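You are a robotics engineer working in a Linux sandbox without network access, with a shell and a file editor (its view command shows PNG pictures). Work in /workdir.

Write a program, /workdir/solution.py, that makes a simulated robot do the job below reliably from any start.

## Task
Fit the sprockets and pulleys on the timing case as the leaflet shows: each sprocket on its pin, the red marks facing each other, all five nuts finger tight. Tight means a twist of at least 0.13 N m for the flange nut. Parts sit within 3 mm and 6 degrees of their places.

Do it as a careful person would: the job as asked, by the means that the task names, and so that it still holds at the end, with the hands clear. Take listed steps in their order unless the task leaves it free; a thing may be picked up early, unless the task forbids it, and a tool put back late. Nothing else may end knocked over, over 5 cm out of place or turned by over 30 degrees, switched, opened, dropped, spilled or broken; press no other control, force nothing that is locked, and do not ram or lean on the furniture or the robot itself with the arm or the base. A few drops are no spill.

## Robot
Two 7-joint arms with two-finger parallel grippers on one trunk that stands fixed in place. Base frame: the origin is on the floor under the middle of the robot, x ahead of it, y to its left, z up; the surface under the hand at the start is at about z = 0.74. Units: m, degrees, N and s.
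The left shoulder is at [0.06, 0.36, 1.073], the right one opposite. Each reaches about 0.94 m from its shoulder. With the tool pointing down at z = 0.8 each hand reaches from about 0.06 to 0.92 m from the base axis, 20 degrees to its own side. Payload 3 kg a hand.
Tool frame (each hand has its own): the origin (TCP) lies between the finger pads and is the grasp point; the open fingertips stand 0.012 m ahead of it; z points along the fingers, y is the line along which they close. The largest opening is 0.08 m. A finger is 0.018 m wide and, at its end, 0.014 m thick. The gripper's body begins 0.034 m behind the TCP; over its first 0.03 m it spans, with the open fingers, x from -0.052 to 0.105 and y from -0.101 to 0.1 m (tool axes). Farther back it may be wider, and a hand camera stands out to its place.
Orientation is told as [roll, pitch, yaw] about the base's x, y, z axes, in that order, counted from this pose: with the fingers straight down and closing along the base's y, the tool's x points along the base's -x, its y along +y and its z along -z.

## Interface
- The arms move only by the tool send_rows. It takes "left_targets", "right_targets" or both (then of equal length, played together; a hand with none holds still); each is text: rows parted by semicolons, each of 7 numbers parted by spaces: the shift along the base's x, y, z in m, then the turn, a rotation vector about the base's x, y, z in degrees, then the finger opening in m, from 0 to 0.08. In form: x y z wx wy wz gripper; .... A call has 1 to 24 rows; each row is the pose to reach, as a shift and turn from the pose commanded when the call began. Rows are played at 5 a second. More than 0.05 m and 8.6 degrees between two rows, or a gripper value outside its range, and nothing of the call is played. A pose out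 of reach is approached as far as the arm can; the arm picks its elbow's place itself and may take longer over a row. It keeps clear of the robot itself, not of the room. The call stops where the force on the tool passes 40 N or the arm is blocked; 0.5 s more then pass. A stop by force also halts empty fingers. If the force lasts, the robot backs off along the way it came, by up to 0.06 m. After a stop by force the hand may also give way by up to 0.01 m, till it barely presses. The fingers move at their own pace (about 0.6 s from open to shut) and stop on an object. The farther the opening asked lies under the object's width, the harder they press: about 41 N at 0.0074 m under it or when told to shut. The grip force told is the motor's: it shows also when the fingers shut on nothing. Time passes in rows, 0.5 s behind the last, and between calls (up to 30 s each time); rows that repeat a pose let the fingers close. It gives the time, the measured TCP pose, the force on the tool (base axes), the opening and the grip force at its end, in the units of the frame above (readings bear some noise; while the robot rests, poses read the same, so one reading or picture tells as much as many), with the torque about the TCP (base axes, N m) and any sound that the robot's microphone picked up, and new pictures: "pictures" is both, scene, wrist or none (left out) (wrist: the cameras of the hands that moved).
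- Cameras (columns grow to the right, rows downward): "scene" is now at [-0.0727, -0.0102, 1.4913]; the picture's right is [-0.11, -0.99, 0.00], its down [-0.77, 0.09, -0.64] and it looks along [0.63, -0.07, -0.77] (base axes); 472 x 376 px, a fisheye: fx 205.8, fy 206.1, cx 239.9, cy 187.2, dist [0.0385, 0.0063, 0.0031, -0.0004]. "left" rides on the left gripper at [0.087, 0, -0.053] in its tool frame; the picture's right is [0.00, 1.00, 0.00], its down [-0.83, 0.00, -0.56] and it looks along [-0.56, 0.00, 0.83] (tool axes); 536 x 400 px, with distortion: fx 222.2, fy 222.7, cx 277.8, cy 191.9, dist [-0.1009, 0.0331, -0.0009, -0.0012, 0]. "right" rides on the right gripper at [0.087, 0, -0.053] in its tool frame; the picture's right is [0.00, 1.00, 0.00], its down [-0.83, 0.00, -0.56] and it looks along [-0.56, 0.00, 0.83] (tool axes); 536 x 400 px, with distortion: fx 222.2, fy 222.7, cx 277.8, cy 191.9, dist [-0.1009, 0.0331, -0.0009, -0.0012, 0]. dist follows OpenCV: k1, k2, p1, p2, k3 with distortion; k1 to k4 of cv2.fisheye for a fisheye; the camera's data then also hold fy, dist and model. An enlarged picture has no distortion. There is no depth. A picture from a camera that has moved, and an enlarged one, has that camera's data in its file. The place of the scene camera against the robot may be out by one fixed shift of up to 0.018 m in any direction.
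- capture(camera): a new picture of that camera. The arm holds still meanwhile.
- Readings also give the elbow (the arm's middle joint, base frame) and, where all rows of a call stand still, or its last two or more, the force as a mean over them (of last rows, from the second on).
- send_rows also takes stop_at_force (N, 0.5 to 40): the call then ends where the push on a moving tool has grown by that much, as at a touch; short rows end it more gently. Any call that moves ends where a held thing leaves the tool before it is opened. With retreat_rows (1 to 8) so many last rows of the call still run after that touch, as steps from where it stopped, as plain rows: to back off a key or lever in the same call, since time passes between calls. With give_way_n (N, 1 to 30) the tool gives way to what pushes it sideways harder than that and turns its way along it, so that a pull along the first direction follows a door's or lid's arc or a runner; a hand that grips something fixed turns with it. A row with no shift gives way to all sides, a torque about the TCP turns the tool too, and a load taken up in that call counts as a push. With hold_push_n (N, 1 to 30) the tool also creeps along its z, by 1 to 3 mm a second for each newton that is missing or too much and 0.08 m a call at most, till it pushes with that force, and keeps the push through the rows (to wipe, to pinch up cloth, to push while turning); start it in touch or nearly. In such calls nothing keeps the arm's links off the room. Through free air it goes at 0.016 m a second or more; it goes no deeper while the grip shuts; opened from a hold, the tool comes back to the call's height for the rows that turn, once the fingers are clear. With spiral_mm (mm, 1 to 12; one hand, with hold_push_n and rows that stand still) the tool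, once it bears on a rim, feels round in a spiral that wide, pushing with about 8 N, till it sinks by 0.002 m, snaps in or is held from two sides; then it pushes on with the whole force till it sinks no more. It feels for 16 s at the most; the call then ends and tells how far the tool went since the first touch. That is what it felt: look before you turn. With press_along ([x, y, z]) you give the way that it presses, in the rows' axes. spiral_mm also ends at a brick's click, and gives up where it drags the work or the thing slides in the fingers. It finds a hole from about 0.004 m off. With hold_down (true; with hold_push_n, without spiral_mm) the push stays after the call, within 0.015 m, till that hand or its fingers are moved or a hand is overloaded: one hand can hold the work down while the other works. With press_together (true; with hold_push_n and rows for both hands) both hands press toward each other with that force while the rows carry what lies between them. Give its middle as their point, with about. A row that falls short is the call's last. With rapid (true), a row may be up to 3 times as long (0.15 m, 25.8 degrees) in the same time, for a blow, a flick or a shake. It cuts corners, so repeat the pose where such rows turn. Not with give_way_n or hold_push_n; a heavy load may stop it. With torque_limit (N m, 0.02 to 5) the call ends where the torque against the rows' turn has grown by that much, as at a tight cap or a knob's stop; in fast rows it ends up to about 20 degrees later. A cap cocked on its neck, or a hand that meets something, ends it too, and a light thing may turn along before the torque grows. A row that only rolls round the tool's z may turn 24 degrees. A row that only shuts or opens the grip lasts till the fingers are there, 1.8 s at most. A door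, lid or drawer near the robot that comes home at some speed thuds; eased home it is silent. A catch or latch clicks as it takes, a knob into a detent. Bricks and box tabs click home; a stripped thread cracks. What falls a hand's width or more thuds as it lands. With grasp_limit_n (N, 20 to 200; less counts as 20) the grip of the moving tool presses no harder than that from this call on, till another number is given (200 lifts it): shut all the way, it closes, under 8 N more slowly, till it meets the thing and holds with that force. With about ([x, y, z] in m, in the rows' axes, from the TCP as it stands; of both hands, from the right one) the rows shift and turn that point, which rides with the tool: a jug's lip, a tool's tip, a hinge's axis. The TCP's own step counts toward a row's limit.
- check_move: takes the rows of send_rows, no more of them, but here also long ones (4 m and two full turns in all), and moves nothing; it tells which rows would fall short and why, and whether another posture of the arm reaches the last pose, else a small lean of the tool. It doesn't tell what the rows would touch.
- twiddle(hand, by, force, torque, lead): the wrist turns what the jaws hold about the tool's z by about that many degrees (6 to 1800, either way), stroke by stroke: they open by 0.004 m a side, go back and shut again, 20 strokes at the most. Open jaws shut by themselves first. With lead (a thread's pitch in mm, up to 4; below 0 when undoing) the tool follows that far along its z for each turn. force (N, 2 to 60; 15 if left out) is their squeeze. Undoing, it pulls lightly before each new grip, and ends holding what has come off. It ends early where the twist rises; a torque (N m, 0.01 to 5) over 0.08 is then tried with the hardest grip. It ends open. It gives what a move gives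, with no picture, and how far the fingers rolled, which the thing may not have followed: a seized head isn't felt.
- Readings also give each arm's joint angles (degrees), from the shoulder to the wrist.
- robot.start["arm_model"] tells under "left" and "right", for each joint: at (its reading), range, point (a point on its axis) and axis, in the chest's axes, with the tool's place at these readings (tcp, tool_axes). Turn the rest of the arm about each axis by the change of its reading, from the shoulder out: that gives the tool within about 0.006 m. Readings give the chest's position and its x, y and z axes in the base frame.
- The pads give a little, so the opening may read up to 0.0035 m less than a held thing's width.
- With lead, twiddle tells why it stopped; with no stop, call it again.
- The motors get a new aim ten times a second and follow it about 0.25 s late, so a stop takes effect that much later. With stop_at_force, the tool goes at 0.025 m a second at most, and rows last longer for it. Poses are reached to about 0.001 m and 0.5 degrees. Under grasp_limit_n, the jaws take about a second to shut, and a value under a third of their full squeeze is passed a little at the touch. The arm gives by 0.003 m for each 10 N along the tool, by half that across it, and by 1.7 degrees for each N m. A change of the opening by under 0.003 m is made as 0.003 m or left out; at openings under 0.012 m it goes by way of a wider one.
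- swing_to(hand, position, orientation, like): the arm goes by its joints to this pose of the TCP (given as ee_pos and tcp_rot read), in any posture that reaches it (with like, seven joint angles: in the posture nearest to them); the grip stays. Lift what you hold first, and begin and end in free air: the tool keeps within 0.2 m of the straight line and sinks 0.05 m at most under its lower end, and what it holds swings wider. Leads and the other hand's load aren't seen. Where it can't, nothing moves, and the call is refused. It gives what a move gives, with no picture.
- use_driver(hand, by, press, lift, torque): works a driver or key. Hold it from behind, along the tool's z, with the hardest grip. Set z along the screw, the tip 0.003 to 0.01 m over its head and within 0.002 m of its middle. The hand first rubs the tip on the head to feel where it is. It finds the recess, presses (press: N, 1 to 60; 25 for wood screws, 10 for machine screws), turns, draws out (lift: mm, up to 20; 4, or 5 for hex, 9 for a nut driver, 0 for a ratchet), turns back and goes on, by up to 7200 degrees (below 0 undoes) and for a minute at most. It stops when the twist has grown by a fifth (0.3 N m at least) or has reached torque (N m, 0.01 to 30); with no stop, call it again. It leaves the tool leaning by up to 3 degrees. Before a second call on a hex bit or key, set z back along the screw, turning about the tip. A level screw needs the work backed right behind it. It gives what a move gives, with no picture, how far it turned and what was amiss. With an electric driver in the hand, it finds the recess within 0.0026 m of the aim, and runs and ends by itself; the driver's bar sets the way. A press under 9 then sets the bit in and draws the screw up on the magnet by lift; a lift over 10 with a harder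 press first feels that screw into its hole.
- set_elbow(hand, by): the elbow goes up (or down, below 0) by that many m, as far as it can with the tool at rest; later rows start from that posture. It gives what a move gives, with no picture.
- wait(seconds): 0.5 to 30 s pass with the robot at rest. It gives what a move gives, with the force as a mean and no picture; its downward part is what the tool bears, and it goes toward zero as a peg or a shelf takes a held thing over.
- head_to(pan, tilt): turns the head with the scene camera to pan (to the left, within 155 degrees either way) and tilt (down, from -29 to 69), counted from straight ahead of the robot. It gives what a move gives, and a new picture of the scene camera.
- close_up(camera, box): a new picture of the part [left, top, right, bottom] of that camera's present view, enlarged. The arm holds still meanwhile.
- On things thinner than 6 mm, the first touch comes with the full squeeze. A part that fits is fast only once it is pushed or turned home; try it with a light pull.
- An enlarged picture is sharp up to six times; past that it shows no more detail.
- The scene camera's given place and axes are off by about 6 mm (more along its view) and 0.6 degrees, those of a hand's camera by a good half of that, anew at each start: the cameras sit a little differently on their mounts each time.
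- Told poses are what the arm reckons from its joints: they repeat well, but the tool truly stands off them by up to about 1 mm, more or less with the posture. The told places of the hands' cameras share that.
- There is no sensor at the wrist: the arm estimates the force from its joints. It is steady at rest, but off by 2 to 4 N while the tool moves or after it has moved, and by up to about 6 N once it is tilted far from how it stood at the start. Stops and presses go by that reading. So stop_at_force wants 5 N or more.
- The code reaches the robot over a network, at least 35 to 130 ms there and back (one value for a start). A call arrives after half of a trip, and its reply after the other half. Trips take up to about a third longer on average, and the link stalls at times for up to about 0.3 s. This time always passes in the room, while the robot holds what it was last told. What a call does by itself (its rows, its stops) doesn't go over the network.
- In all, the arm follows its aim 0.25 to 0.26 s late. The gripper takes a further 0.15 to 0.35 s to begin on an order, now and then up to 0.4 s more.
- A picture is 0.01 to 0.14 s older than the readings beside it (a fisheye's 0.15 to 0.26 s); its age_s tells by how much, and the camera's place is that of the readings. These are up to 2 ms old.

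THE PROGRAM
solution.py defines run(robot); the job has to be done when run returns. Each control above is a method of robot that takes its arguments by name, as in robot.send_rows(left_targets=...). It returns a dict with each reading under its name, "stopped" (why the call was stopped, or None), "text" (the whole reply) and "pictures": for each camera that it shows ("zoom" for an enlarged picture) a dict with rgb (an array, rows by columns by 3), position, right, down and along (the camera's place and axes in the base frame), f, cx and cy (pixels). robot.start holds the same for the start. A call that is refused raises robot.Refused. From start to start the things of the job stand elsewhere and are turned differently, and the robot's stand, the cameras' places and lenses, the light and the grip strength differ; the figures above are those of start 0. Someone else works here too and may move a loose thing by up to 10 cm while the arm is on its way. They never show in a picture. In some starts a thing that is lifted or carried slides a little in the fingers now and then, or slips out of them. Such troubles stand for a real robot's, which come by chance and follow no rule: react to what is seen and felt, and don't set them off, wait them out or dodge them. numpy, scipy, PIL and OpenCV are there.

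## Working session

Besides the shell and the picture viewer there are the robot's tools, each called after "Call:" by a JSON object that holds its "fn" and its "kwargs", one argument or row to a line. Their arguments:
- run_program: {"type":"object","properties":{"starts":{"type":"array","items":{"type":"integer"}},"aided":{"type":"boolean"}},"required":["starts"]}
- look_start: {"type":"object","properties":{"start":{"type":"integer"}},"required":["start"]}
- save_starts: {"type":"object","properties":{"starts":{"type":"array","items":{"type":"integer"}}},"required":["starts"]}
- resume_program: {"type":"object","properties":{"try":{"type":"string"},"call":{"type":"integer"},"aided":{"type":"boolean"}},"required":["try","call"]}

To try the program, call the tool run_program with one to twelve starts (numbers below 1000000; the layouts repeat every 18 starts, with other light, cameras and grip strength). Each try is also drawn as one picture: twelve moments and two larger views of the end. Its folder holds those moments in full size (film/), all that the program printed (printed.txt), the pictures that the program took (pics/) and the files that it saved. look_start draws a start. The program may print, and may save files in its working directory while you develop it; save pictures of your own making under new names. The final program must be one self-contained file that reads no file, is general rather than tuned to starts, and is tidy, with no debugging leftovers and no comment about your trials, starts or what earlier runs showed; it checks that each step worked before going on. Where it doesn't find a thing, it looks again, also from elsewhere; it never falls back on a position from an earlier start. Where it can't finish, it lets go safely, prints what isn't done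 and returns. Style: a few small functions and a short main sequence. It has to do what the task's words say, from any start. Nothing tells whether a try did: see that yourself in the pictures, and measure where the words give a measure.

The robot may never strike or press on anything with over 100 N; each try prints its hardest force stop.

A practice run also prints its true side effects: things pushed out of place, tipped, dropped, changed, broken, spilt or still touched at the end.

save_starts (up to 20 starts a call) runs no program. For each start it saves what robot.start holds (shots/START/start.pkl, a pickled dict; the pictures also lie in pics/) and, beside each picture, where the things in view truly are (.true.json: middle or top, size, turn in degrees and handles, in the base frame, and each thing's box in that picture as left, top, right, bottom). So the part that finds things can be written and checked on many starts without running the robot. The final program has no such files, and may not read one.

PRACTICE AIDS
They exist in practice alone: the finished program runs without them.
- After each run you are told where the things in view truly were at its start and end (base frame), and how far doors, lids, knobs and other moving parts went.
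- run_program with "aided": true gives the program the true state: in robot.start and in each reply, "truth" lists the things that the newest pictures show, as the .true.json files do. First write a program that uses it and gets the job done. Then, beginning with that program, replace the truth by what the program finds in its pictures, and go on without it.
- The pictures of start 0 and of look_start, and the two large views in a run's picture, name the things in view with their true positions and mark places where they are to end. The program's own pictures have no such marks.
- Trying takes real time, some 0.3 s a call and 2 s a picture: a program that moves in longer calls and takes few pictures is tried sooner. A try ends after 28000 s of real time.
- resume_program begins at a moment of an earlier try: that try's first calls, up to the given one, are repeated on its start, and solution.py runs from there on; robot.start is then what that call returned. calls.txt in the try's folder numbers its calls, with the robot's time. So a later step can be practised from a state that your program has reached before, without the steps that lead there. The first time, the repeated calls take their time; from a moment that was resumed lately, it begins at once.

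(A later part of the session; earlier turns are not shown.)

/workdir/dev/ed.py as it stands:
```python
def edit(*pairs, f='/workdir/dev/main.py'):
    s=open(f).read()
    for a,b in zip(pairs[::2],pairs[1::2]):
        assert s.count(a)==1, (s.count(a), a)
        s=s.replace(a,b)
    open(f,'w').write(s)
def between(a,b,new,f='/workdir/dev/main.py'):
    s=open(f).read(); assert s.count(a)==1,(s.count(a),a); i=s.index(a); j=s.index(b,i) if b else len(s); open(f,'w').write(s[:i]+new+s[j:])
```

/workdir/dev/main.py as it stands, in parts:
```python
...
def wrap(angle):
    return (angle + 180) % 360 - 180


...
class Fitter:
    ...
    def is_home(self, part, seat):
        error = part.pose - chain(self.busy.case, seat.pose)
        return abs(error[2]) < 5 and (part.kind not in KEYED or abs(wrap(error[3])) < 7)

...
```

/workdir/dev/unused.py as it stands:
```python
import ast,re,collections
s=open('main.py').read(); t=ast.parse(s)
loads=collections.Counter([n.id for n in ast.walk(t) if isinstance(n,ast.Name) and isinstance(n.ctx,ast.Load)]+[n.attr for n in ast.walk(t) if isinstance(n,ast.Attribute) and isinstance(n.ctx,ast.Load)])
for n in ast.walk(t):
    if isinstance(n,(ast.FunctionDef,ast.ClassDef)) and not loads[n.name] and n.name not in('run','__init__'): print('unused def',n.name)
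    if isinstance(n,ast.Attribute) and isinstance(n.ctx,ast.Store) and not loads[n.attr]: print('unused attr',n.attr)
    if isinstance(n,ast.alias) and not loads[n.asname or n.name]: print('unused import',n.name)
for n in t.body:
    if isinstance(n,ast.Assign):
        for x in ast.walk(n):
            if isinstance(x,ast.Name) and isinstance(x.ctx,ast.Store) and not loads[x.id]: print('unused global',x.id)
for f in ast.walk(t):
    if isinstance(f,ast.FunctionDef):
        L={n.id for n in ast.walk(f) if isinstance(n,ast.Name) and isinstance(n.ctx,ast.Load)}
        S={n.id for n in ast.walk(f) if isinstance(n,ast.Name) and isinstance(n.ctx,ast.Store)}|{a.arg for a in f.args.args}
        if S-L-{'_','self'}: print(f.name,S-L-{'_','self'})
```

Call:
{"fn": "run_program", "kwargs": {
  "starts": [217,215],
  "aided": true
}}

```text
start 217: the program ran to its end; ended at 288 s after 168 calls; force stops 0; side effects: none; picture: runs/041_start217/film.png
truly, at the start (base frame, m): drive pin middle [0.62, 0.517, 0.752], turned 141.0 degrees; cam sprocket middle [0.44, 0.337, 0.755], turned -178.0 degrees; sprocket washer middle [0.642, 0.384, 0.756], turned -67.0 degrees; drive pin middle [0.732, 0.048, 0.752], turned 96.0 degrees; cam sprocket middle [0.672, 0.198, 0.755], turned 90.0 degrees; sprocket washer middle [0.664, 0.333, 0.756], turned -67.0 degrees; crank sprocket middle [0.449, -0.454, 0.753], turned 7.0 degrees; belt guide middle [0.681, -0.448, 0.756], turned -124.0 degrees; idler pulley middle [0.581, -0.348, 0.753], turned -89.0 degrees; tensioner pulley middle [0.386, -0.036, 0.753], turned -54.0 degrees; flange nut middle [0.718, -0.564, 0.746], turned 177.0 degrees; flange nut middle [0.694, -0.146, 0.746], turned -64.0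 degrees; flange nut middle [0.772, -0.302, 0.746], turned -5.0 degrees; flange nut middle [0.653, -0.263, 0.746], turned -2.0 degrees; flange nut middle [0.462, -0.079, 0.746], turned -55.0 degrees; pin rack middle [0.55, 0.345, 0.748], turned -90.0 degrees
truly, at the end (base frame, m): drive pin middle [0.569, 0.063, 0.768], turned -54.0 degrees; cam sprocket middle [0.553, 0.063, 0.783], turned -2.0 degrees; sprocket washer middle [0.642, 0.384, 0.756], turned -67.0 degrees; drive pin middle [0.651, 0.063, 0.768], turned 97.0 degrees; cam sprocket middle [0.667, 0.063, 0.783], turned 177.0 degrees; sprocket washer middle [0.664, 0.333, 0.756], turned -67.0 degrees; crank sprocket middle [0.449, -0.455, 0.753], turned 6.0 degrees; belt guide middle [0.681, -0.448, 0.756], turned -124.0 degrees; idler pulley middle [0.581, -0.348, 0.753], turned -89.0 degrees; tensioner pulley middle [0.386, -0.036, 0.753], turned -54.0 degrees; flange nut middle [0.718, -0.564, 0.746], turned 177.0 degrees; flange nut middle [0.694, -0.146, 0.746], turned -64.0 degrees; flange nut middle [0.772, -0.302, 0.746], turned -5.0 degrees; flange nut middle [0.653, -0.263, 0.746], turned -2.0 degrees; flange nut middle [0.462, -0.079, 0.746], turned -55.0 degrees; guide rest middle [0.681, -0.448, 0.747], turned -124.0 degrees
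^^^^^^^^^^^^^^^^
  File "solution.py", line 602, in go
    raise Trouble(f'the {self.side} hand was stopped: {stopped or "it bears on something"}')
<run_path>.Trouble: the right hand was stopped: stopped in row 5 (right hand): the held thing left the tool; the commanded pose is now the measured one

start 215: the program ran to its end; ended at 288 s after 182 calls; force stops 0; side effects: none; picture: runs/041_start215/film.png
truly, at the start (base frame, m): drive pin middle [0.612, 0.426, 0.752], turned -122.0 degrees; cam sprocket middle [0.473, 0.224, 0.755], turned 90.0 degrees; sprocket washer middle [0.745, 0.414, 0.756], turned -96.0 degrees; drive pin middle [0.74, 0.533, 0.752], turned -93.0 degrees; cam sprocket middle [0.7, 0.227, 0.755], turned -56.0 degrees; sprocket washer middle [0.739, 0.359, 0.756], turned -96.0 degrees; crank sprocket middle [0.631, -0.221, 0.753], turned -13.0 degrees; belt guide middle [0.729, -0.386, 0.756], turned -95.0 degrees; idler pulley middle [0.543, -0.353, 0.753], turned 67.0 degrees; tensioner pulley middle [0.912, -0.291, 0.753], turned -59.0 degrees; flange nut middle [0.689, -0.158, 0.746], turned 175.0 degrees; flange nut middle [0.492, -0.091, 0.746], turned -162.0 degrees; flange nut middle [0.724, -0.494, 0.746], turned 120.0 degrees; flange nut middle [0.731, 0.002, 0.746], turned 77.0 degrees; flange nut middle [0.61, -0.312, 0.746], turned -86.0 degrees; pin rack middle [0.55, 0.395, 0.748], turned -90.0 degrees
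truly, at the end (base frame, m): drive pin middle [0.651, 0.113, 0.768], turned -125.0 degrees; cam sprocket middle [0.553, 0.113, 0.783], turned 2.0 degrees; sprocket washer middle [0.745, 0.414, 0.756], turned -96.0 degrees; drive pin middle [0.569, 0.113, 0.768], turned 81.0 degrees; cam sprocket middle [0.667, 0.113, 0.783], turned -177.0 degrees; sprocket washer middle [0.739, 0.359, 0.756], turned -96.0 degrees; crank sprocket middle [0.61, -0.112, 0.781], turned -93.0 degrees; belt guide middle [0.729, -0.386, 0.756], turned -95.0 degrees; idler pulley middle [0.543, -0.353, 0.753], turned 67.0 degrees; tensioner pulley middle [0.912, -0.291, 0.753], turned -59.0 degrees; flange nut middle [0.689, -0.158, 0.746], turned 175.0 degrees; flange nut middle [0.492, -0.091, 0.746], turned -162.0 degrees; flange nut middle [0.724, -0.494, 0.746], turned 120.0 degrees; flange nut middle [0.731, 0.002, 0.746], turned 77.0 degrees; flange nut middle [0.61, -0.312, 0.746], turned -86.0 degrees; pin rack middle [0.55, 0.395, 0.748], turned -90.0 degrees
```

```bash
cd /workdir; cp dev/main.py solution.py; for s in 217 215; do echo == $s; grep -E "truth (cam|crank)|turned|released|IS_HOME|in_hand" runs/041_start$s/log.txt | cut -c14-140 | tail -75; done
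```

```text
== 217
 c72     align v022 in_hand 1 [ -2.51   0.21  26.31 -40.    -0.05] d [ 0.49  0.21  0.35  0.   -0.05] share 0.41
 c72     align v022 in_hand 1 [ -6.18   0.39  29.04 -40.     0.29] d [-3.18  0.39 -0.92  0.    0.29] share 0.54
 c72     align v022 in_hand 1 [ -1.14  -0.02  34.43 -40.    -0.78] d [ 1.86 -0.02  0.47  0.   -0.78] share 0.26
 c80   IS_HOME True [-0.02 -0.04  0.44  0.    0.  ]
 c80   IS_HOME True [-0.02 -0.04  0.44  0.    0.  ]
 c91     align v025 in_hand 1 [-2.94  0.27 25.78 10.   -0.34] d [ 0.06  0.27  0.12  0.   -0.34] share 0.48
 c91     align v025 in_hand 1 [-5.27  0.52 29.19 10.    1.22] d [-2.27  0.52 -0.47  0.    1.22] share 0.46
 c91     align v025 in_hand 1 [-4.22  0.61 33.35 10.    0.52] d [-1.22  0.61 -0.31  0.    0.52] share 0.31
 c102  IS_HOME True [ 0.02 -0.08  0.35 -0.    0.  ]
 c102  IS_HOME True [ 0.02 -0.08  0.35 -0.    0.  ]
 c110        truth cam sprocket [672. 199. 852.] 90.0 tilt 0
 c111        truth cam sprocket [667.  63. 852.] 178.0 tilt 0
 c112    align v028 in_hand 5 [   0.26    0.38   27.93 -181.07    0.57] d [ 0.26  0.38 -0.13 -1.07  0.57] share 0.70
 c112    align v028 in_hand 5 [  -1.35   -0.04   31.73 -179.49   -0.31] d [-1.35 -0.04 -0.32  0.51 -0.31] share 0.30
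 c112    align v028 in_hand 5 [  -0.47    0.07   36.   -180.      0.17] d [-0.47  0.07 -0.05  0.    0.17] share 0.13
 c112    align v028 in_hand 5 [   0.56    0.6    27.7  -180.57    0.54] d [ 0.3   0.22 -0.24 -0.51 -0.02] share 0.73
 c113        truth cam sprocket [667.  63. 832.] 178.0 tilt 0
 c114        truth cam sprocket [667.  63. 783.] 178.0 tilt 0
 c115        truth cam sprocket [667.  63. 783.] 175.0 tilt 0
 c116  turned -3
 c117        truth cam sprocket [667.  63. 783.] 172.0 tilt 0
 c118  turned -6
 c119        truth cam sprocket [667.  63. 783.] 170.0 tilt 1
 c120  turned -9
 c121        truth cam sprocket [667.  63. 783.] 169.0 tilt 1
 c122  turned -12
 c123        truth cam sprocket [667.  63. 784.] 170.0 tilt 1
 c124  turned -15
 c126        truth cam sprocket [667.  63. 783.] 177.0 tilt 0
 c127  released
 c129  IS_HOME True [  0.19   0.11  -0.63 356.68   0.  ]
 c129  IS_HOME True [  0.19   0.11  -0.63 356.68   0.  ]
 c136        truth cam sprocket [440. 337. 852.] -178.0 tilt 0
 c137        truth cam sprocket [530. 117. 845.] 41.0 tilt 0
 c138        truth cam sprocket [553.  62. 845.] 5.0 tilt 0
 c139    align v036 in_hand 5 [   0.51    0.03   27.93 -180.     -0.11] d [ 0.51  0.03  0.08 -0.   -0.11] share 0.21
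 c139    align v036 in_hand 5 [   1.26    0.04   32.46 -180.15   -0.9 ] d [ 1.26  0.04  0.6  -0.15 -0.9 ] share 0.48
 c139    align v036 in_hand 5 [  -1.23    0.22   35.34 -180.72    0.39] d [-1.23  0.22 -0.52 -0.72  0.39] share 0.64
 c139    align v036 in_hand 5 [  -1.1     0.37   35.2  -186.83    0.42] d [ 0.13  0.15 -0.14 -0.11  0.02] share 0.70
 c140        truth cam sprocket [554.  62. 833.] -2.0 tilt 0
 c141        truth cam sprocket [553.  63. 783.] -2.0 tilt 1
 c142        truth cam sprocket [553.  63. 783.] 1.0 tilt 1
 c143  turned 3
 c144        truth cam sprocket [553.  63. 784.] 4.0 tilt 1
 c145  turned 6
 c146        truth cam sprocket [553.  63. 784.] 7.0 tilt 1
 c147  turned 9
 c148        truth cam sprocket [553.  62. 784.] 10.0 tilt 0
 c149  turned 12
 c150        truth cam sprocket [553.  62. 784.] 11.0 tilt 1
 c151  turned 15
 c153        truth cam sprocket [553.  63. 783.] -2.0 tilt 0
 c154  released
 c156  IS_HOME True [-0.11 -0.34 -0.73 -0.65  0.  ]
 c156  IS_HOME True [-0.11 -0.34 -0.73 -0.65  0.  ]
 c167        truth crank sprocket [ 448. -452.  753.] 7.0 tilt 0
 c168        truth crank sprocket [ 449. -455.  753.] 6.0 tilt 0
== 215
 c76     align v024 in_hand 1 [-2.49 -0.46 25.55 10.   -0.23] d [ 0.51 -0.46  0.22  0.   -0.23] share 0.45
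 c76     align v024 in_hand 1 [-5.13 -0.61 28.99 10.    1.56] d [-2.13 -0.61 -0.34  0.    1.56] share 0.51
 c76     align v024 in_hand 1 [-4.75 -0.58 32.84 10.    0.41] d [-1.75 -0.58 -0.49  0.    0.41] share 0.34
 c87   IS_HOME True [ 0.09 -0.35 -0.22 -0.    0.  ]
 c87   IS_HOME True [ 0.09 -0.35 -0.22 -0.    0.  ]
 c96         truth cam sprocket [700. 228. 755.] -56.0 tilt 0
 c97         truth cam sprocket [699. 229. 852.] -56.0 tilt 0
 c98         truth cam sprocket [667. 115. 847.] 178.0 tilt 1
 c99     align v027 in_hand 5 [   0.23   -0.     27.34 -289.87   -0.03] d [ 0.23 -0.    0.02  0.13 -0.03] share 0.23
 c99     align v027 in_hand 5 [   0.27   -0.27   31.7  -289.51    0.11] d [ 0.27 -0.27  0.38  0.49  0.11] share 0.73
 c99     align v027 in_hand 5 [  -1.9     0.06   34.69 -291.51    0.31] d [-1.9   0.06 -0.64 -1.51  0.31] share 0.45
 c99     align v027 in_hand 5 [  -0.     -0.45   31.93 -285.65    0.24] d [-0.27 -0.18  0.23 -0.14  0.13] share 0.77
 c100        truth cam sprocket [666. 116. 832.] -178.0 tilt 1
 c102        truth cam sprocket [667. 115. 832.] -178.0 tilt 1
 c103        truth cam sprocket [667. 113. 783.] -178.0 tilt 1
 c104        truth cam sprocket [667. 113. 783.] 179.0 tilt 0
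 c105  turned -3
 c106        truth cam sprocket [667. 113. 784.] 176.0 tilt 1
 c107  turned -6
 c108        truth cam sprocket [667. 113. 784.] 173.0 tilt 1
 c109  turned -9
 c110        truth cam sprocket [667. 113. 784.] 171.0 tilt 1
 c111  turned -12
 c112        truth cam sprocket [667. 113. 784.] 169.0 tilt 2
 c113  turned -15
 c115        truth cam sprocket [667. 113. 783.] -177.0 tilt 0
 c116  released
 c118  IS_HOME True [ 0.2  -1.18 -0.07  2.52  0.  ]
 c118  IS_HOME True [ 0.2  -1.18 -0.07  2.52  0.  ]
 c129        truth cam sprocket [472. 224. 755.] 90.0 tilt 0
 c130        truth cam sprocket [473. 224. 852.] 90.0 tilt 0
 c131        truth cam sprocket [554. 112. 849.] 5.0 tilt 0
 c132    align v036 in_hand 5 [ 1.16 -0.06 27.98  0.44 -0.31] d [ 1.16 -0.06  0.63  0.44 -0.31] share 0.45
 c132    align v036 in_hand 5 [-1.32  0.46 31.04 -0.33  0.51] d [-1.32  0.46 -0.32 -0.33  0.51] share 0.71
 c132    align v036 in_hand 5 [-0.24  0.   35.33 -0.01  0.08] d [-0.24  0.   -0.03 -0.01  0.08] share 0.24
 c132    align v036 in_hand 5 [-1.13  0.75 30.84 -3.31  0.49] d [ 0.19  0.29 -0.2   0.02 -0.02] share 0.79
 c133        truth cam sprocket [553. 112. 832.] 1.0 tilt 0
 c134        truth cam sprocket [553. 113. 833.] 1.0 tilt 0
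 c136        truth cam sprocket [553. 113. 783.] 1.0 tilt 0
 c137        truth cam sprocket [553. 113. 783.] 4.0 tilt 0
 c138  turned 3
 c139        truth cam sprocket [553. 113. 783.] 7.0 tilt 0
 c140  turned 6
 c141        truth cam sprocket [553. 112. 783.] 10.0 tilt 0
 c142  turned 9
 c143        truth cam sprocket [553. 113. 784.] 11.0 tilt 1
 c144  turned 12
 c145        truth cam sprocket [553. 113. 784.] 9.0 tilt 1
 c146  turned 15
 c148        truth cam sprocket [553. 113. 783.] 2.0 tilt 0
 c149  released
 c151  IS_HOME True [ 0.37  0.23 -0.51  1.99  0.  ]
 c151  IS_HOME True [ 0.37  0.23 -0.51  1.99  0.  ]
 c159        truth crank sprocket [ 630. -221.  753.] -12.0 tilt 0
 c160        truth crank sprocket [ 631. -221.  853.] -12.0 tilt 0
 c161        truth crank sprocket [ 611. -114.  853.] -89.0 tilt 0
 c162    align v044 in_hand 3 [   0.55    0.51   23.54 -269.18   -0.26] d [ 0.55  0.51 -0.11  0.82 -0.26] share 0.74
 c162    align v044 in_hand 3 [   0.04    0.01   27.67 -269.9    -0.01] d [ 0.04  0.01  0.01  0.1  -0.01] share 0.06
 c162    align v044 in_hand 3 [   1.05   -0.02   32.02 -267.01    0.07] d [ 1.05 -0.02  0.37  2.99  0.07] share 0.12
 c162    align v044 in_hand 3 [   0.51    0.57   23.56 -269.11   -0.44] d [-0.04  0.06  0.02  0.07 -0.18] share 0.76
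 c163        truth crank sprocket [ 612. -113.  824.] -88.0 tilt 0
 c164        truth crank sprocket [ 610. -112.  792.] -87.0 tilt 3
 c165        truth crank sprocket [ 610. -112.  781.] -87.0 tilt 0
 c166        truth crank sprocket [ 610. -112.  781.] -87.0 tilt 1
 c167        truth crank sprocket [ 610. -112.  781.] -90.0 tilt 1
 c168  turned -3
 c169        truth crank sprocket [ 610. -112.  781.] -93.0 tilt 0
 c170  turned -6
 c171        truth crank sprocket [ 610. -112.  781.] -94.0 tilt 0
 c172  turned -9
 c174  turned -12
 c176  turned -15
 c179  released
 c181  IS_HOME True [  0.01   0.41   0.63 355.83   0.  ]
 c181  IS_HOME True [  0.01   0.41   0.63 355.83   0.  ]
```

```bash
cd /workdir/dev; python - <<'E'
from ed import *
edit('abs(wrap(error[3])) < 7)','abs(wrap(error[3])) < 6)')
E
awk 'length>120' main.py; python unused.py; cp main.py main_v8.py; cp main.py ../solution.py; cd ..; python -c "import solution"; md5sum solution.py
```

```text
__init__ {'layer'}
22bf563bd92a2a6d3e2d5de65dd48ec1  solution.py
```

Call:
{"fn": "run_program", "kwargs": {
  "starts": [218,219,220,221,222,223,224,225,226,227,228,229]
}}

```text
start 218: the program ran to its end; ended at 1646 s after 581 calls; force stops 0; side effects: none; picture: runs/042_start218/film.png
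truly, at the start (base frame, m): drive pin middle [0.761, 0.415, 0.752], turned -161.0 degrees; cam sprocket middle [0.45, 0.204, 0.755], turned 24.0 degrees; sprocket washer middle [0.627, 0.44, 0.756], turned -84.0 degrees; drive pin middle [0.71, 0.371, 0.752], turned -98.0 degrees; cam sprocket middle [0.68, 0.278, 0.755], turned -110.0 degrees; sprocket washer middle [0.633, 0.385, 0.756], turned -84.0 degrees; crank sprocket middle [0.737, -0.5, 0.753], turned 104.0 degrees; belt guide middle [0.767, -0.37, 0.756], turned -114.0 degrees; idler pulley middle [0.673, -0.152, 0.753], turned -54.0 degrees; tensioner pulley middle [0.599, -0.281, 0.753], turned 79.0 degrees; flange nut middle [0.453, 0.076, 0.746], turned -116.0 degrees; flange nut middle [0.392, -0.04, 0.746], turned -128.0 degrees; flange nut middle [0.84, -0.211, 0.746], turned 97.0 degrees; flange nut middle [0.537, -0.465, 0.746], turned -146.0 degrees; pin rack middle [0.55, 0.395, 0.748], turned -90.0 degrees; washer rest middle [0.63, 0.413, 0.747], turned -84.0 degrees
truly, at the end (base frame, m): drive pin middle [0.569, 0.113, 0.768], turned 12.0 degrees; cam sprocket middle [0.553, 0.113, 0.783], turned 0.0 degrees; sprocket washer middle [0.553, 0.114, 0.8], turned -124.0 degrees; drive pin middle [0.651, 0.113, 0.768], turned -93.0 degrees; cam sprocket middle [0.667, 0.113, 0.783], turned -178.0 degrees; sprocket washer middle [0.667, 0.114, 0.8], turned -54.0 degrees; crank sprocket middle [0.61, -0.112, 0.781], turned -92.0 degrees; belt guide middle [0.61, -0.112, 0.796], turned -95.0 degrees; idler pulley middle [0.676, -0.017, 0.781], turned -14.0 degrees; tensioner pulley middle [0.544, -0.004, 0.781], turned 109.0 degrees; flange nut middle [0.667, 0.113, 0.809], turned -130.0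 degrees; flange nut middle [0.544, -0.004, 0.801], turned 70.0 degrees; flange nut middle [0.553, 0.113, 0.809], turned -140.0 degrees; flange nut middle [0.61, -0.112, 0.804], turned 42.0 degrees; flange nut middle [0.676, -0.017, 0.801], turned -120.0 degrees; pin rack middle [0.55, 0.395, 0.748], turned -90.0 degrees

start 219: the program ran to its end; ended at 1944 s after 727 calls; force stops 1, the hardest at 40 N; side effects: none; picture: runs/042_start219/film.png
truly, at the start (base frame, m): cam sprocket middle [0.471, 0.382, 0.755], turned 91.0 degrees; sprocket washer middle [0.642, 0.523, 0.756], turned -96.0 degrees; drive pin middle [0.807, 0.419, 0.752], turned 94.0 degrees; cam sprocket middle [0.642, 0.353, 0.755], turned -90.0 degrees; sprocket washer middle [0.636, 0.467, 0.756], turned -96.0 degrees; crank sprocket middle [0.593, -0.225, 0.753], turned 157.0 degrees; belt guide middle [0.782, -0.233, 0.756], turned -84.0 degrees; idler pulley middle [0.7, -0.004, 0.753], turned -51.0 degrees; tensioner pulley middle [0.418, 0.07, 0.753], turned -148.0 degrees; flange nut middle [0.589, -0.109, 0.746], turned -22.0 degrees; flange nut middle [0.448, -0.097, 0.746], turned 149.0 degrees; flange nut middle [0.514, -0.292, 0.746], turned -103.0 degrees; flange nut middle [0.486, 0.023, 0.746], turned -17.0 degrees; flange nut middle [0.706, -0.168, 0.746], turned -67.0 degrees; pin rack middle [0.55, 0.495, 0.748], turned -90.0 degrees; washer rest middle [0.639, 0.495, 0.747], turned -96.0 degrees
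truly, at the end (base frame, m): cam sprocket middle [0.667, 0.213, 0.783], turned -178.0 degrees; sprocket washer middle [0.554, 0.213, 0.8], turned -126.0 degrees; drive pin middle [0.569, 0.213, 0.768], turned -120.0 degrees; cam sprocket middle [0.553, 0.213, 0.783], turned -2.0 degrees; sprocket washer middle [0.667, 0.213, 0.8], turned -150.0 degrees; crank sprocket middle [0.61, -0.012, 0.781], turned -91.0 degrees; belt guide middle [0.61, -0.012, 0.796], turned -64.0 degrees; idler pulley middle [0.676, 0.083, 0.781], turned -48.0 degrees; tensioner pulley middle [0.544, 0.096, 0.781], turned -158.0 degrees; flange nut middle [0.553, 0.213, 0.809], turned -58.0 degrees; flange nut middle [0.676, 0.083, 0.801], turned -60.0 degrees; flange nut middle [0.667, 0.213, 0.809], turned -57.0 degrees; flange nut middle [0.61, -0.012, 0.804], turned -77.0 degrees; pin rack middle [0.55, 0.495, 0.748], turned -90.0 degrees
drive pin at the far cam stud: it is not where it was seen
cam sprocket at the far cam stud: the left hand was stopped: stopped in row 11 (left hand): the held thing left the tool; the commanded pose is now the measured one
flange nut at the tensioner stud: the fingers did not get hold of it
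flange nut at the idler stud: the right hand was stopped: stopped in row 6 (right hand): the held thing left the tool; the commanded pose is now the measured one

start 220: the program ran to its end; ended at 1625 s after 601 calls; force stops 0; side effects: none; picture: runs/042_start220/film.png
truly, at the start (base frame, m): drive pin middle [0.734, 0.35, 0.752], turned 68.0 degrees; cam sprocket middle [0.515, 0.155, 0.755], turned 139.0 degrees; sprocket washer middle [0.676, 0.416, 0.756], turned -85.0 degrees; drive pin middle [0.79, 0.154, 0.752], turned 53.0 degrees; cam sprocket middle [0.84, 0.337, 0.755], turned 68.0 degrees; sprocket washer middle [0.681, 0.36, 0.756], turned -85.0 degrees; crank sprocket middle [0.597, -0.283, 0.753], turned -60.0 degrees; belt guide middle [0.773, -0.345, 0.756], turned -101.0 degrees; idler pulley middle [0.716, -0.222, 0.753], turned 33.0 degrees; tensioner pulley middle [0.458, -0.089, 0.753], turned -166.0 degrees; flange nut middle [0.766, -0.515, 0.746], turned -101.0 degrees; flange nut middle [0.706, -0.427, 0.746], turned -148.0 degrees; flange nut middle [0.891, -0.335, 0.746], turned 87.0 degrees; flange nut middle [0.605, -0.369, 0.746], turned 177.0 degrees; flange nut middle [0.546, -0.363, 0.746], turned 5.0 degrees; pin rack middle [0.6, 0.345, 0.748], turned -90.0 degrees
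truly, at the end (base frame, m): drive pin middle [0.701, 0.063, 0.768], turned 75.0 degrees; cam sprocket middle [0.717, 0.063, 0.783], turned 179.0 degrees; sprocket washer middle [0.604, 0.063, 0.8], turned -114.0 degrees; drive pin middle [0.619, 0.063, 0.768], turned 149.0 degrees; cam sprocket middle [0.603, 0.063, 0.783], turned -1.0 degrees; sprocket washer middle [0.717, 0.062, 0.8], turned -70.0 degrees; crank sprocket middle [0.66, -0.162, 0.781], turned -88.0 degrees; belt guide middle [0.66, -0.161, 0.796], turned -84.0 degrees; idler pulley middle [0.726, -0.067, 0.781], turned 73.0 degrees; tensioner pulley middle [0.594, -0.054, 0.781], turned -165.0 degrees; flange nut middle [0.726, -0.067, 0.801], turned -70.0 degrees; flange nut middle [0.66, -0.162, 0.804], turned -149.0 degrees; flange nut middle [0.717, 0.063, 0.809], turned 53.0 degrees; flange nut middle [0.603, 0.063, 0.809], turned 170.0 degrees; flange nut middle [0.594, -0.054, 0.801], turned 59.0 degrees
flange nut at the near cam stud: the fingers did not get hold of it

start 221: the program ran to its end; ended at 1675 s after 603 calls; force stops 0; side effects: none; picture: runs/042_start221/film.png
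truly, at the start (base frame, m): drive pin middle [0.447, 0.073, 0.752], turned 99.0 degrees; cam sprocket middle [0.529, 0.22, 0.755], turned -13.0 degrees; sprocket washer middle [0.668, 0.382, 0.756], turned -101.0 degrees; drive pin middle [0.655, 0.166, 0.752], turned -2.0 degrees; cam sprocket middle [0.809, 0.388, 0.755], turned 31.0 degrees; sprocket washer middle [0.657, 0.327, 0.756], turned -101.0 degrees; crank sprocket middle [0.544, -0.201, 0.753], turned -141.0 degrees; belt guide middle [0.706, -0.422, 0.756], turned -118.0 degrees; idler pulley middle [0.673, -0.283, 0.753], turned -6.0 degrees; tensioner pulley middle [0.682, -0.198, 0.753], turned 173.0 degrees; flange nut middle [0.454, -0.124, 0.746], turned 50.0 degrees; flange nut middle [0.415, -0.373, 0.746], turned 95.0 degrees; flange nut middle [0.619, -0.506, 0.746], turned -67.0 degrees; flange nut middle [0.806, -0.336, 0.746], turned -175.0 degrees; flange nut middle [0.807, -0.239, 0.746], turned -111.0 degrees; timing leaflet middle [0.871, 0.02, 0.873], turned -92.0 degrees
truly, at the end (base frame, m): cam sprocket middle [0.667, 0.063, 0.783], turned -179.0 degrees; sprocket washer middle [0.552, 0.063, 0.8], turned -134.0 degrees; drive pin middle [0.651, 0.063, 0.768], turned 16.0 degrees; cam sprocket middle [0.553, 0.063, 0.783], turned -2.0 degrees; sprocket washer middle [0.667, 0.062, 0.8], turned -172.0 degrees; crank sprocket middle [0.61, -0.162, 0.781], turned -91.0 degrees; belt guide middle [0.609, -0.162, 0.796], turned -98.0 degrees; idler pulley middle [0.676, -0.067, 0.781], turned 24.0 degrees; tensioner pulley middle [0.544, -0.054, 0.781], turned -107.0 degrees; flange nut middle [0.667, 0.063, 0.809], turned 45.0 degrees; flange nut middle [0.544, -0.054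, 0.801], turned 118.0 degrees; flange nut middle [0.676, -0.067, 0.801], turned -10.0 degrees; flange nut middle [0.61, -0.162, 0.804], turned 153.0 degrees; flange nut middle [0.553, 0.063, 0.809], turned -77.0 degrees; pin rack middle [0.55, 0.345, 0.748], turned -90.0 degrees
cam sprocket at the far cam stud: the fingers did not get hold of it

start 222: the program ran to its end; ended at 1711 s after 642 calls; force stops 1, the hardest at 40 N; side effects: none; picture: runs/042_start222/film.png
truly, at the start (base frame, m): drive pin middle [0.688, 0.13, 0.744], turned 93.0 degrees; cam sprocket middle [0.508, 0.147, 0.755], turned -146.0 degrees; sprocket washer middle [0.686, 0.385, 0.756], turned -92.0 degrees; cam sprocket middle [0.711, 0.241, 0.755], turned -91.0 degrees; sprocket washer middle [0.684, 0.329, 0.756], turned -92.0 degrees; crank sprocket middle [0.582, -0.327, 0.753], turned 123.0 degrees; belt guide middle [0.85, -0.342, 0.756], turned -115.0 degrees; idler pulley middle [0.679, -0.551, 0.753], turned 164.0 degrees; tensioner pulley middle [0.581, -0.22, 0.753], turned 100.0 degrees; flange nut middle [0.541, -0.086, 0.746], turned -138.0 degrees; flange nut middle [0.608, -0.451, 0.746], turned -157.0 degrees; flange nut middle [0.78, -0.16, 0.746], turned -86.0 degrees; flange nut middle [0.706, -0.281, 0.746], turned 107.0 degrees; flange nut middle [0.8, -0.071, 0.746], turned 7.0 degrees; pin rack middle [0.6, 0.345, 0.748], turned -90.0 degrees; washer rest middle [0.685, 0.357, 0.747], turned -92.0 degrees
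truly, at the end (base frame, m): drive pin middle [0.701, 0.063, 0.768], turned -57.0 degrees; cam sprocket middle [0.603, 0.063, 0.783], turned -3.0 degrees; sprocket washer middle [0.603, 0.063, 0.8], turned -122.0 degrees; cam sprocket middle [0.717, 0.063, 0.783], turned -177.0 degrees; sprocket washer middle [0.717, 0.064, 0.8], turned -62.0 degrees; crank sprocket middle [0.66, -0.162, 0.781], turned -90.0 degrees; belt guide middle [0.661, -0.162, 0.796], turned -152.0 degrees; idler pulley middle [0.726, -0.067, 0.781], turned -156.0 degrees; tensioner pulley middle [0.594, -0.054, 0.781], turned 101.0 degrees; flange nut middle [0.603, 0.063, 0.809], turned -25.0 degrees; flange nut middle [0.726, -0.067, 0.801], turned -130.0 degrees; flange nut middle [0.717, 0.063, 0.809], turned -86.0 degrees; flange nut middle [0.66, -0.162, 0.804], turned 24.0 degrees; flange nut middle [0.594, -0.054, 0.801], turned 50.0 degrees

start 223: the program ran to its end; ended at 1570 s after 547 calls; force stops 0; side effects: none; picture: runs/042_start223/film.png
truly, at the start (base frame, m): drive pin middle [0.644, 0.418, 0.752], turned 152.0 degrees; cam sprocket middle [0.38, 0.097, 0.755], turned 9.0 degrees; sprocket washer middle [0.645, 0.325, 0.756], turned -88.0 degrees; drive pin middle [0.545, 0.184, 0.752], turned 30.0 degrees; cam sprocket middle [0.752, 0.306, 0.755], turned -162.0 degrees; sprocket washer middle [0.646, 0.269, 0.756], turned -88.0 degrees; crank sprocket middle [0.394, -0.374, 0.753], turned 45.0 degrees; belt guide middle [0.713, -0.273, 0.756], turned -105.0 degrees; idler pulley middle [0.811, -0.289, 0.753], turned 46.0 degrees; tensioner pulley middle [0.634, -0.384, 0.753], turned -157.0 degrees; flange nut middle [0.464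, -0.068, 0.746], turned 12.0 degrees; flange nut middle [0.55, -0.179, 0.746], turned 30.0 degrees; flange nut middle [0.633, -0.28, 0.746], turned -58.0 degrees; flange nut middle [0.619, -0.472, 0.746], turned 68.0 degrees; flange nut middle [0.431, -0.31, 0.746], turned 177.0 degrees; washer rest middle [0.646, 0.297, 0.747], turned -88.0 degrees
truly, at the end (base frame, m): drive pin middle [0.569, 0.113, 0.768], turned -37.0 degrees; cam sprocket middle [0.553, 0.113, 0.783], turned -1.0 degrees; sprocket washer middle [0.553, 0.114, 0.8], turned -114.0 degrees; drive pin middle [0.651, 0.113, 0.768], turned 105.0 degrees; cam sprocket middle [0.667, 0.113, 0.783], turned -177.0 degrees; sprocket washer middle [0.667, 0.113, 0.8], turned -59.0 degrees; crank sprocket middle [0.61, -0.112, 0.781], turned -90.0 degrees; belt guide middle [0.61, -0.112, 0.796], turned -95.0 degrees; idler pulley middle [0.676, -0.017, 0.781], turned 6.0 degrees; tensioner pulley middle [0.544, -0.004, 0.781], turned -117.0 degrees; flange nut middle [0.667, 0.113, 0.809], turned -16.0 degrees; flange nut middle [0.553, 0.113, 0.809], turned 45.0 degrees; flange nut middle [0.61, -0.112, 0.804], turned -84.0 degrees; flange nut middle [0.676, -0.017, 0.801], turned 120.0 degrees; flange nut middle [0.544, -0.004, 0.801], turned -171.0 degrees; pin rack middle [0.55, 0.395, 0.748], turned -90.0 degrees

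start 224: the program ran to its end; ended at 1565 s after 580 calls; force stops 0; side effects: none; picture: runs/042_start224/film.png
truly, at the start (base frame, m): drive pin middle [0.608, 0.493, 0.752], turned 178.0 degrees; cam sprocket middle [0.445, 0.121, 0.755], turned -73.0 degrees; sprocket washer middle [0.768, 0.308, 0.756], turned -116.0 degrees; drive pin middle [0.747, 0.126, 0.752], turned -88.0 degrees; cam sprocket middle [0.601, 0.214, 0.755], turned -83.0 degrees; sprocket washer middle [0.743, 0.257, 0.756], turned -116.0 degrees; crank sprocket middle [0.644, -0.412, 0.753], turned 94.0 degrees; belt guide middle [0.676, -0.288, 0.756], turned -102.0 degrees; idler pulley middle [0.709, -0.182, 0.753], turned 55.0 degrees; tensioner pulley middle [0.56, -0.419, 0.753], turned 65.0 degrees; flange nut middle [0.39, -0.381, 0.746], turned -123.0 degrees; flange nut middle [0.817, -0.426, 0.746], turned 131.0 degrees; flange nut middle [0.765, -0.4, 0.746], turned -74.0 degrees; flange nut middle [0.41, -0.05, 0.746], turned -93.0 degrees; flange nut middle [0.554, -0.507, 0.746], turned -39.0 degrees; washer rest middle [0.756, 0.283, 0.747], turned -116.0 degrees
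truly, at the end (base frame, m): drive pin middle [0.569, 0.063, 0.768], turned -15.0 degrees; cam sprocket middle [0.553, 0.063, 0.783], turned -1.0 degrees; sprocket washer middle [0.553, 0.064, 0.8], turned -136.0 degrees; drive pin middle [0.651, 0.063, 0.768], turned -93.0 degrees; cam sprocket middle [0.667, 0.063, 0.783], turned -178.0 degrees; sprocket washer middle [0.667, 0.064, 0.8], turned -67.0 degrees; crank sprocket middle [0.61, -0.162, 0.781], turned -92.0 degrees; belt guide middle [0.61, -0.163, 0.796], turned -84.0 degrees; idler pulley middle [0.676, -0.067, 0.781], turned 65.0 degrees; tensioner pulley middle [0.544, -0.054, 0.781], turned 105.0 degrees; flange nut middle [0.553, 0.063, 0.809], turned -132.0 degrees; flange nut middle [0.676, -0.067, 0.801], turned -145.0 degrees; flange nut middle [0.61, -0.162, 0.804], turned -91.0 degrees; flange nut middle [0.667, 0.063, 0.809], turned -131.0 degrees; flange nut middle [0.544, -0.054, 0.801], turned 1.0 degrees; pin rack middle [0.55, 0.345, 0.748], turned -90.0 degrees
flange nut at the tensioner stud: the right hand was stopped: stopped in row 6 (right hand): the held thing left the tool; the commanded pose is now the measured one

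start 225: the program ran to its end; ended at 1675 s after 595 calls; force stops 0; side effects: none; picture: runs/042_start225/film.png
truly, at the start (base frame, m): drive pin middle [0.631, 0.492, 0.752], turned -64.0 degrees; cam sprocket middle [0.454, 0.238, 0.755], turned 135.0 degrees; sprocket washer middle [0.765, 0.424, 0.756], turned -79.0 degrees; drive pin middle [0.673, 0.449, 0.752], turned 142.0 degrees; cam sprocket middle [0.625, 0.325, 0.755], turned 90.0 degrees; sprocket washer middle [0.775, 0.369, 0.756], turned -79.0 degrees; crank sprocket middle [0.496, -0.006, 0.753], turned 74.0 degrees; belt guide middle [0.728, -0.246, 0.756], turned -101.0 degrees; idler pulley middle [0.544, -0.367, 0.753], turned -7.0 degrees; tensioner pulley middle [0.705, -0.071, 0.753], turned -85.0 degrees; flange nut middle [0.912, -0.262, 0.746], turned -3.0 degrees; flange nut middle [0.469, -0.191, 0.746], turned 82.0 degrees; flange nut middle [0.637, -0.172, 0.746], turned -169.0 degrees; flange nut middle [0.445, -0.137, 0.746], turned 62.0 degrees; flange nut middle [0.469, -0.083, 0.746], turned -29.0 degrees; pin rack middle [0.55, 0.445, 0.748], turned -90.0 degrees
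truly, at the end (base frame, m): drive pin middle [0.569, 0.162, 0.768], turned 100.0 degrees; cam sprocket middle [0.553, 0.163, 0.783], turned -5.0 degrees; sprocket washer middle [0.553, 0.162, 0.8], turned -97.0 degrees; drive pin middle [0.651, 0.163, 0.768], turned 137.0 degrees; cam sprocket middle [0.667, 0.163, 0.783], turned -179.0 degrees; sprocket washer middle [0.667, 0.162, 0.8], turned -50.0 degrees; crank sprocket middle [0.61, -0.062, 0.781], turned -87.0 degrees; belt guide middle [0.61, -0.061, 0.796], turned -82.0 degrees; idler pulley middle [0.676, 0.033, 0.781], turned 22.0 degrees; tensioner pulley middle [0.544, 0.046, 0.781], turned -95.0 degrees; flange nut middle [0.676, 0.033, 0.801], turned -1.0 degrees; flange nut middle [0.544, 0.046, 0.801], turned 119.0 degrees; flange nut middle [0.61, -0.062, 0.804], turned 95.0 degrees; flange nut middle [0.553, 0.163, 0.809], turned 54.0 degrees; flange nut middle [0.667, 0.163, 0.809], turned -15.0 degrees; pin rack middle [0.55, 0.445, 0.748], turned -90.0 degrees

start 226: the program ran to its end; ended at 1670 s after 596 calls; force stops 0; side effects: none; picture: runs/042_start226/film.png
truly, at the start (base frame, m): drive pin middle [0.806, 0.434, 0.752], turned 31.0 degrees; cam sprocket middle [0.475, 0.218, 0.755], turned -60.0 degrees; sprocket washer middle [0.725, 0.487, 0.756], turned -68.0 degrees; drive pin middle [0.555, 0.35, 0.752], turned -111.0 degrees; cam sprocket middle [0.66, 0.323, 0.755], turned -83.0 degrees; sprocket washer middle [0.746, 0.435, 0.756], turned -68.0 degrees; crank sprocket middle [0.526, -0.221, 0.753], turned 108.0 degrees; belt guide middle [0.744, -0.279, 0.756], turned -122.0 degrees; idler pulley middle [0.46, -0.023, 0.753], turned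 -143.0 degrees; tensioner pulley middle [0.638, -0.462, 0.753], turned -77.0 degrees; flange nut middle [0.785, 0.02, 0.746], turned 40.0 degrees; flange nut middle [0.453, -0.235, 0.746], turned 127.0 degrees; flange nut middle [0.53, -0.025, 0.746], turned -168.0 degrees; flange nut middle [0.611, -0.202, 0.746], turned 81.0 degrees; flange nut middle [0.739, -0.145, 0.746], turned 21.0 degrees; pin rack middle [0.6, 0.445, 0.748], turned -90.0 degrees
truly, at the end (base frame, m): drive pin middle [0.619, 0.163, 0.768], turned -147.0 degrees; cam sprocket middle [0.603, 0.163, 0.783], turned -2.0 degrees; sprocket washer middle [0.603, 0.163, 0.8], turned -97.0 degrees; drive pin middle [0.701, 0.163, 0.768], turned -105.0 degrees; cam sprocket middle [0.717, 0.163, 0.783], turned -178.0 degrees; sprocket washer middle [0.716, 0.163, 0.8], turned -59.0 degrees; crank sprocket middle [0.66, -0.062, 0.781], turned -88.0 degrees; belt guide middle [0.659, -0.063, 0.796], turned -105.0 degrees; idler pulley middle [0.726, 0.032, 0.781], turned -153.0 degrees; tensioner pulley middle [0.594, 0.046, 0.781], turned -39.0 degrees; flange nut middle [0.603, 0.163, 0.809], turned -9.0 degrees; flange nut middle [0.726, 0.033, 0.801], turned 119.0 degrees; flange nut middle [0.717, 0.163, 0.809], turned 112.0 degrees; flange nut middle [0.594, 0.046, 0.801], turned 70.0 degrees; flange nut middle [0.66, -0.062, 0.804], turned 41.0 degrees; pin rack middle [0.6, 0.445, 0.748], turned -90.0 degrees
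tensioner pulley at the tensioner stud: the fingers did not get hold of it

start 227: the program ran to its end; ended at 1602 s after 563 calls; force stops 0; side effects: none; picture: runs/042_start227/film.png
truly, at the start (base frame, m): drive pin middle [0.658, 0.36, 0.752], turned -158.0 degrees; cam sprocket middle [0.357, 0.281, 0.755], turned -58.0 degrees; sprocket washer middle [0.668, 0.508, 0.756], turned -69.0 degrees; drive pin middle [0.751, 0.254, 0.752], turned 175.0 degrees; cam sprocket middle [0.577, 0.313, 0.755], turned -97.0 degrees; sprocket washer middle [0.687, 0.456, 0.756], turned -69.0 degrees; crank sprocket middle [0.529, -0.063, 0.753], turned 20.0 degrees; belt guide middle [0.715, -0.25, 0.756], turned -102.0 degrees; idler pulley middle [0.62, -0.226, 0.753], turned -111.0 degrees; tensioner pulley middle [0.383, -0.133, 0.753], turned -155.0 degrees; flange nut middle [0.41, -0.029, 0.746], turned -169.0 degrees; flange nut middle [0.546, -0.284, 0.746], turned 89.0 degrees; flange nut middle [0.748, -0.349, 0.746], turned -127.0 degrees; flange nut middle [0.651, -0.145, 0.746], turned 7.0 degrees; flange nut middle [0.908, -0.189, 0.746], turned -133.0 degrees; guide rest middle [0.715, -0.25, 0.747], turned -102.0 degrees
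truly, at the end (base frame, m): drive pin middle [0.569, 0.163, 0.768], turned 30.0 degrees; cam sprocket middle [0.553, 0.163, 0.783], turned -2.0 degrees; sprocket washer middle [0.553, 0.163, 0.8], turned -97.0 degrees; drive pin middle [0.651, 0.163, 0.768], turned 174.0 degrees; cam sprocket middle [0.667, 0.163, 0.783], turned -178.0 degrees; sprocket washer middle [0.667, 0.163, 0.8], turned -60.0 degrees; crank sprocket middle [0.61, -0.062, 0.781], turned -92.0 degrees; belt guide middle [0.61, -0.063, 0.796], turned -82.0 degrees; idler pulley middle [0.676, 0.033, 0.781], turned -92.0 degrees; tensioner pulley middle [0.544, 0.046, 0.781], turned -154.0 degrees; flange nut middle [0.553, 0.163, 0.809], turned 176.0 degrees; flange nut middle [0.61, -0.062, 0.804], turned 100.0 degrees; flange nut middle [0.676, 0.033, 0.801], turned -120.0 degrees; flange nut middle [0.667, 0.163, 0.809], turned -10.0 degrees; flange nut middle [0.544, 0.046, 0.801], turned -123.0 degrees; pin rack middle [0.55, 0.445, 0.748], turned -90.0 degrees

start 228: the program ran to its end; ended at 1690 s after 630 calls; force stops 0; side effects: none; picture: runs/042_start228/film.png
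truly, at the start (base frame, m): drive pin middle [0.549, 0.344, 0.752], turned -27.0 degrees; cam sprocket middle [0.484, 0.127, 0.755], turned -122.0 degrees; sprocket washer middle [0.774, 0.192, 0.756], turned -90.0 degrees; drive pin middle [0.901, 0.262, 0.752], turned 128.0 degrees; cam sprocket middle [0.66, 0.127, 0.755], turned -88.0 degrees; sprocket washer middle [0.773, 0.136, 0.756], turned -90.0 degrees; crank sprocket middle [0.578, -0.33, 0.753], turned 133.0 degrees; belt guide middle [0.784, -0.491, 0.756], turned -106.0 degrees; idler pulley middle [0.498, -0.224, 0.753], turned -53.0 degrees; tensioner pulley middle [0.92, -0.421, 0.753], turned 47.0 degrees; flange nut middle [0.723, -0.364, 0.746], turned 180.0 degrees; flange nut middle [0.699, -0.308, 0.746], turned 87.0 degrees; flange nut middle [0.768, -0.378, 0.746], turned -32.0 degrees; flange nut middle [0.7, -0.596, 0.746], turned 87.0 degrees; flange nut middle [0.595, -0.427, 0.746], turned -152.0 degrees
truly, at the end (base frame, m): drive pin middle [0.619, -0.037, 0.768], turned 150.0 degrees; cam sprocket middle [0.603, -0.037, 0.783], turned -2.0 degrees; sprocket washer middle [0.603, -0.037, 0.8], turned -110.0 degrees; cam sprocket middle [0.717, -0.037, 0.783], turned -178.0 degrees; sprocket washer middle [0.716, -0.037, 0.8], turned -81.0 degrees; crank sprocket middle [0.66, -0.262, 0.781], turned -89.0 degrees; belt guide middle [0.66, -0.262, 0.796], turned -91.0 degrees; idler pulley middle [0.726, -0.167, 0.781], turned -45.0 degrees; tensioner pulley middle [0.594, -0.154, 0.781], turned 66.0 degrees; flange nut middle [0.603, -0.037, 0.809], turned -145.0 degrees; flange nut middle [0.717, -0.037, 0.809], turned 121.0 degrees; flange nut middle [0.66, -0.262,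 0.804], turned -44.0 degrees; flange nut middle [0.726, -0.167, 0.801], turned 100.0 degrees; flange nut middle [0.594, -0.154, 0.801], turned -130.0 degrees
idler pulley at the idler stud: the fingers did not get hold of it
flange nut at the near cam stud: the right hand was stopped: stopped in row 5 (right hand): the held thing left the tool; the commanded pose is now the measured one

start 229: the program ran to its end; ended at 1826 s after 691 calls; force stops 0; side effects: none; picture: runs/042_start229/film.png
truly, at the start (base frame, m): drive pin middle [0.528, 0.113, 0.752], turned 74.0 degrees; cam sprocket middle [0.428, 0.239, 0.755], turned -163.0 degrees; sprocket washer middle [0.681, 0.402, 0.756], turned -87.0 degrees; drive pin middle [0.555, 0.268, 0.752], turned 180.0 degrees; cam sprocket middle [0.806, 0.421, 0.755], turned 119.0 degrees; sprocket washer middle [0.684, 0.346, 0.756], turned -87.0 degrees; crank sprocket middle [0.618, -0.118, 0.753], turned 67.0 degrees; belt guide middle [0.779, -0.284, 0.756], turned -91.0 degrees; idler pulley middle [0.697, -0.406, 0.753], turned 107.0 degrees; tensioner pulley middle [0.436, -0.243, 0.753], turned 83.0 degrees; flange nut middle [0.868, -0.176, 0.746], turned 90.0 degrees; flange nut middle [0.488, -0.025, 0.746], turned -81.0 degrees; flange nut middle [0.665, -0.179, 0.746], turned 105.0 degrees; flange nut middle [0.649, -0.275, 0.746], turned 49.0 degrees; flange nut middle [0.789, -0.17, 0.746], turned -32.0 degrees; washer rest middle [0.682, 0.374, 0.747], turned -87.0 degrees
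truly, at the end (base frame, m): drive pin middle [0.619, 0.163, 0.768], turned 166.0 degrees; cam sprocket middle [0.603, 0.163, 0.783], turned -1.0 degrees; sprocket washer middle [0.603, 0.162, 0.8], turned -95.0 degrees; drive pin middle [0.701, 0.163, 0.768], turned -167.0 degrees; cam sprocket middle [0.717, 0.163, 0.783], turned 178.0 degrees; sprocket washer middle [0.717, 0.162, 0.8], turned -47.0 degrees; crank sprocket middle [0.66, -0.062, 0.781], turned -90.0 degrees; belt guide middle [0.66, -0.062, 0.796], turned -72.0 degrees; idler pulley middle [0.726, 0.033, 0.781], turned 137.0 degrees; tensioner pulley middle [0.594, 0.046, 0.781], turned 103.0 degrees; flange nut middle [0.726, 0.033, 0.801], turned 35.0 degrees; flange nut middle [0.717, 0.163, 0.809], turned -126.0 degrees; flange nut middle [0.603, 0.163, 0.809], turned 63.0 degrees; flange nut middle [0.594, 0.046, 0.801], turned 70.0 degrees; flange nut middle [0.66, -0.062, 0.804], turned -15.0 degrees; pin rack middle [0.6, 0.445, 0.748], turned -90.0 degrees
drive pin at the near cam stud: the left hand was stopped: stopped in row 4 (left hand): the held thing left the tool; the commanded pose is now the measured one
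sprocket washer at the near cam stud: the left hand was stopped: stopped in row 3 (left hand): the held thing left the tool; the commanded pose is now the measured one
```

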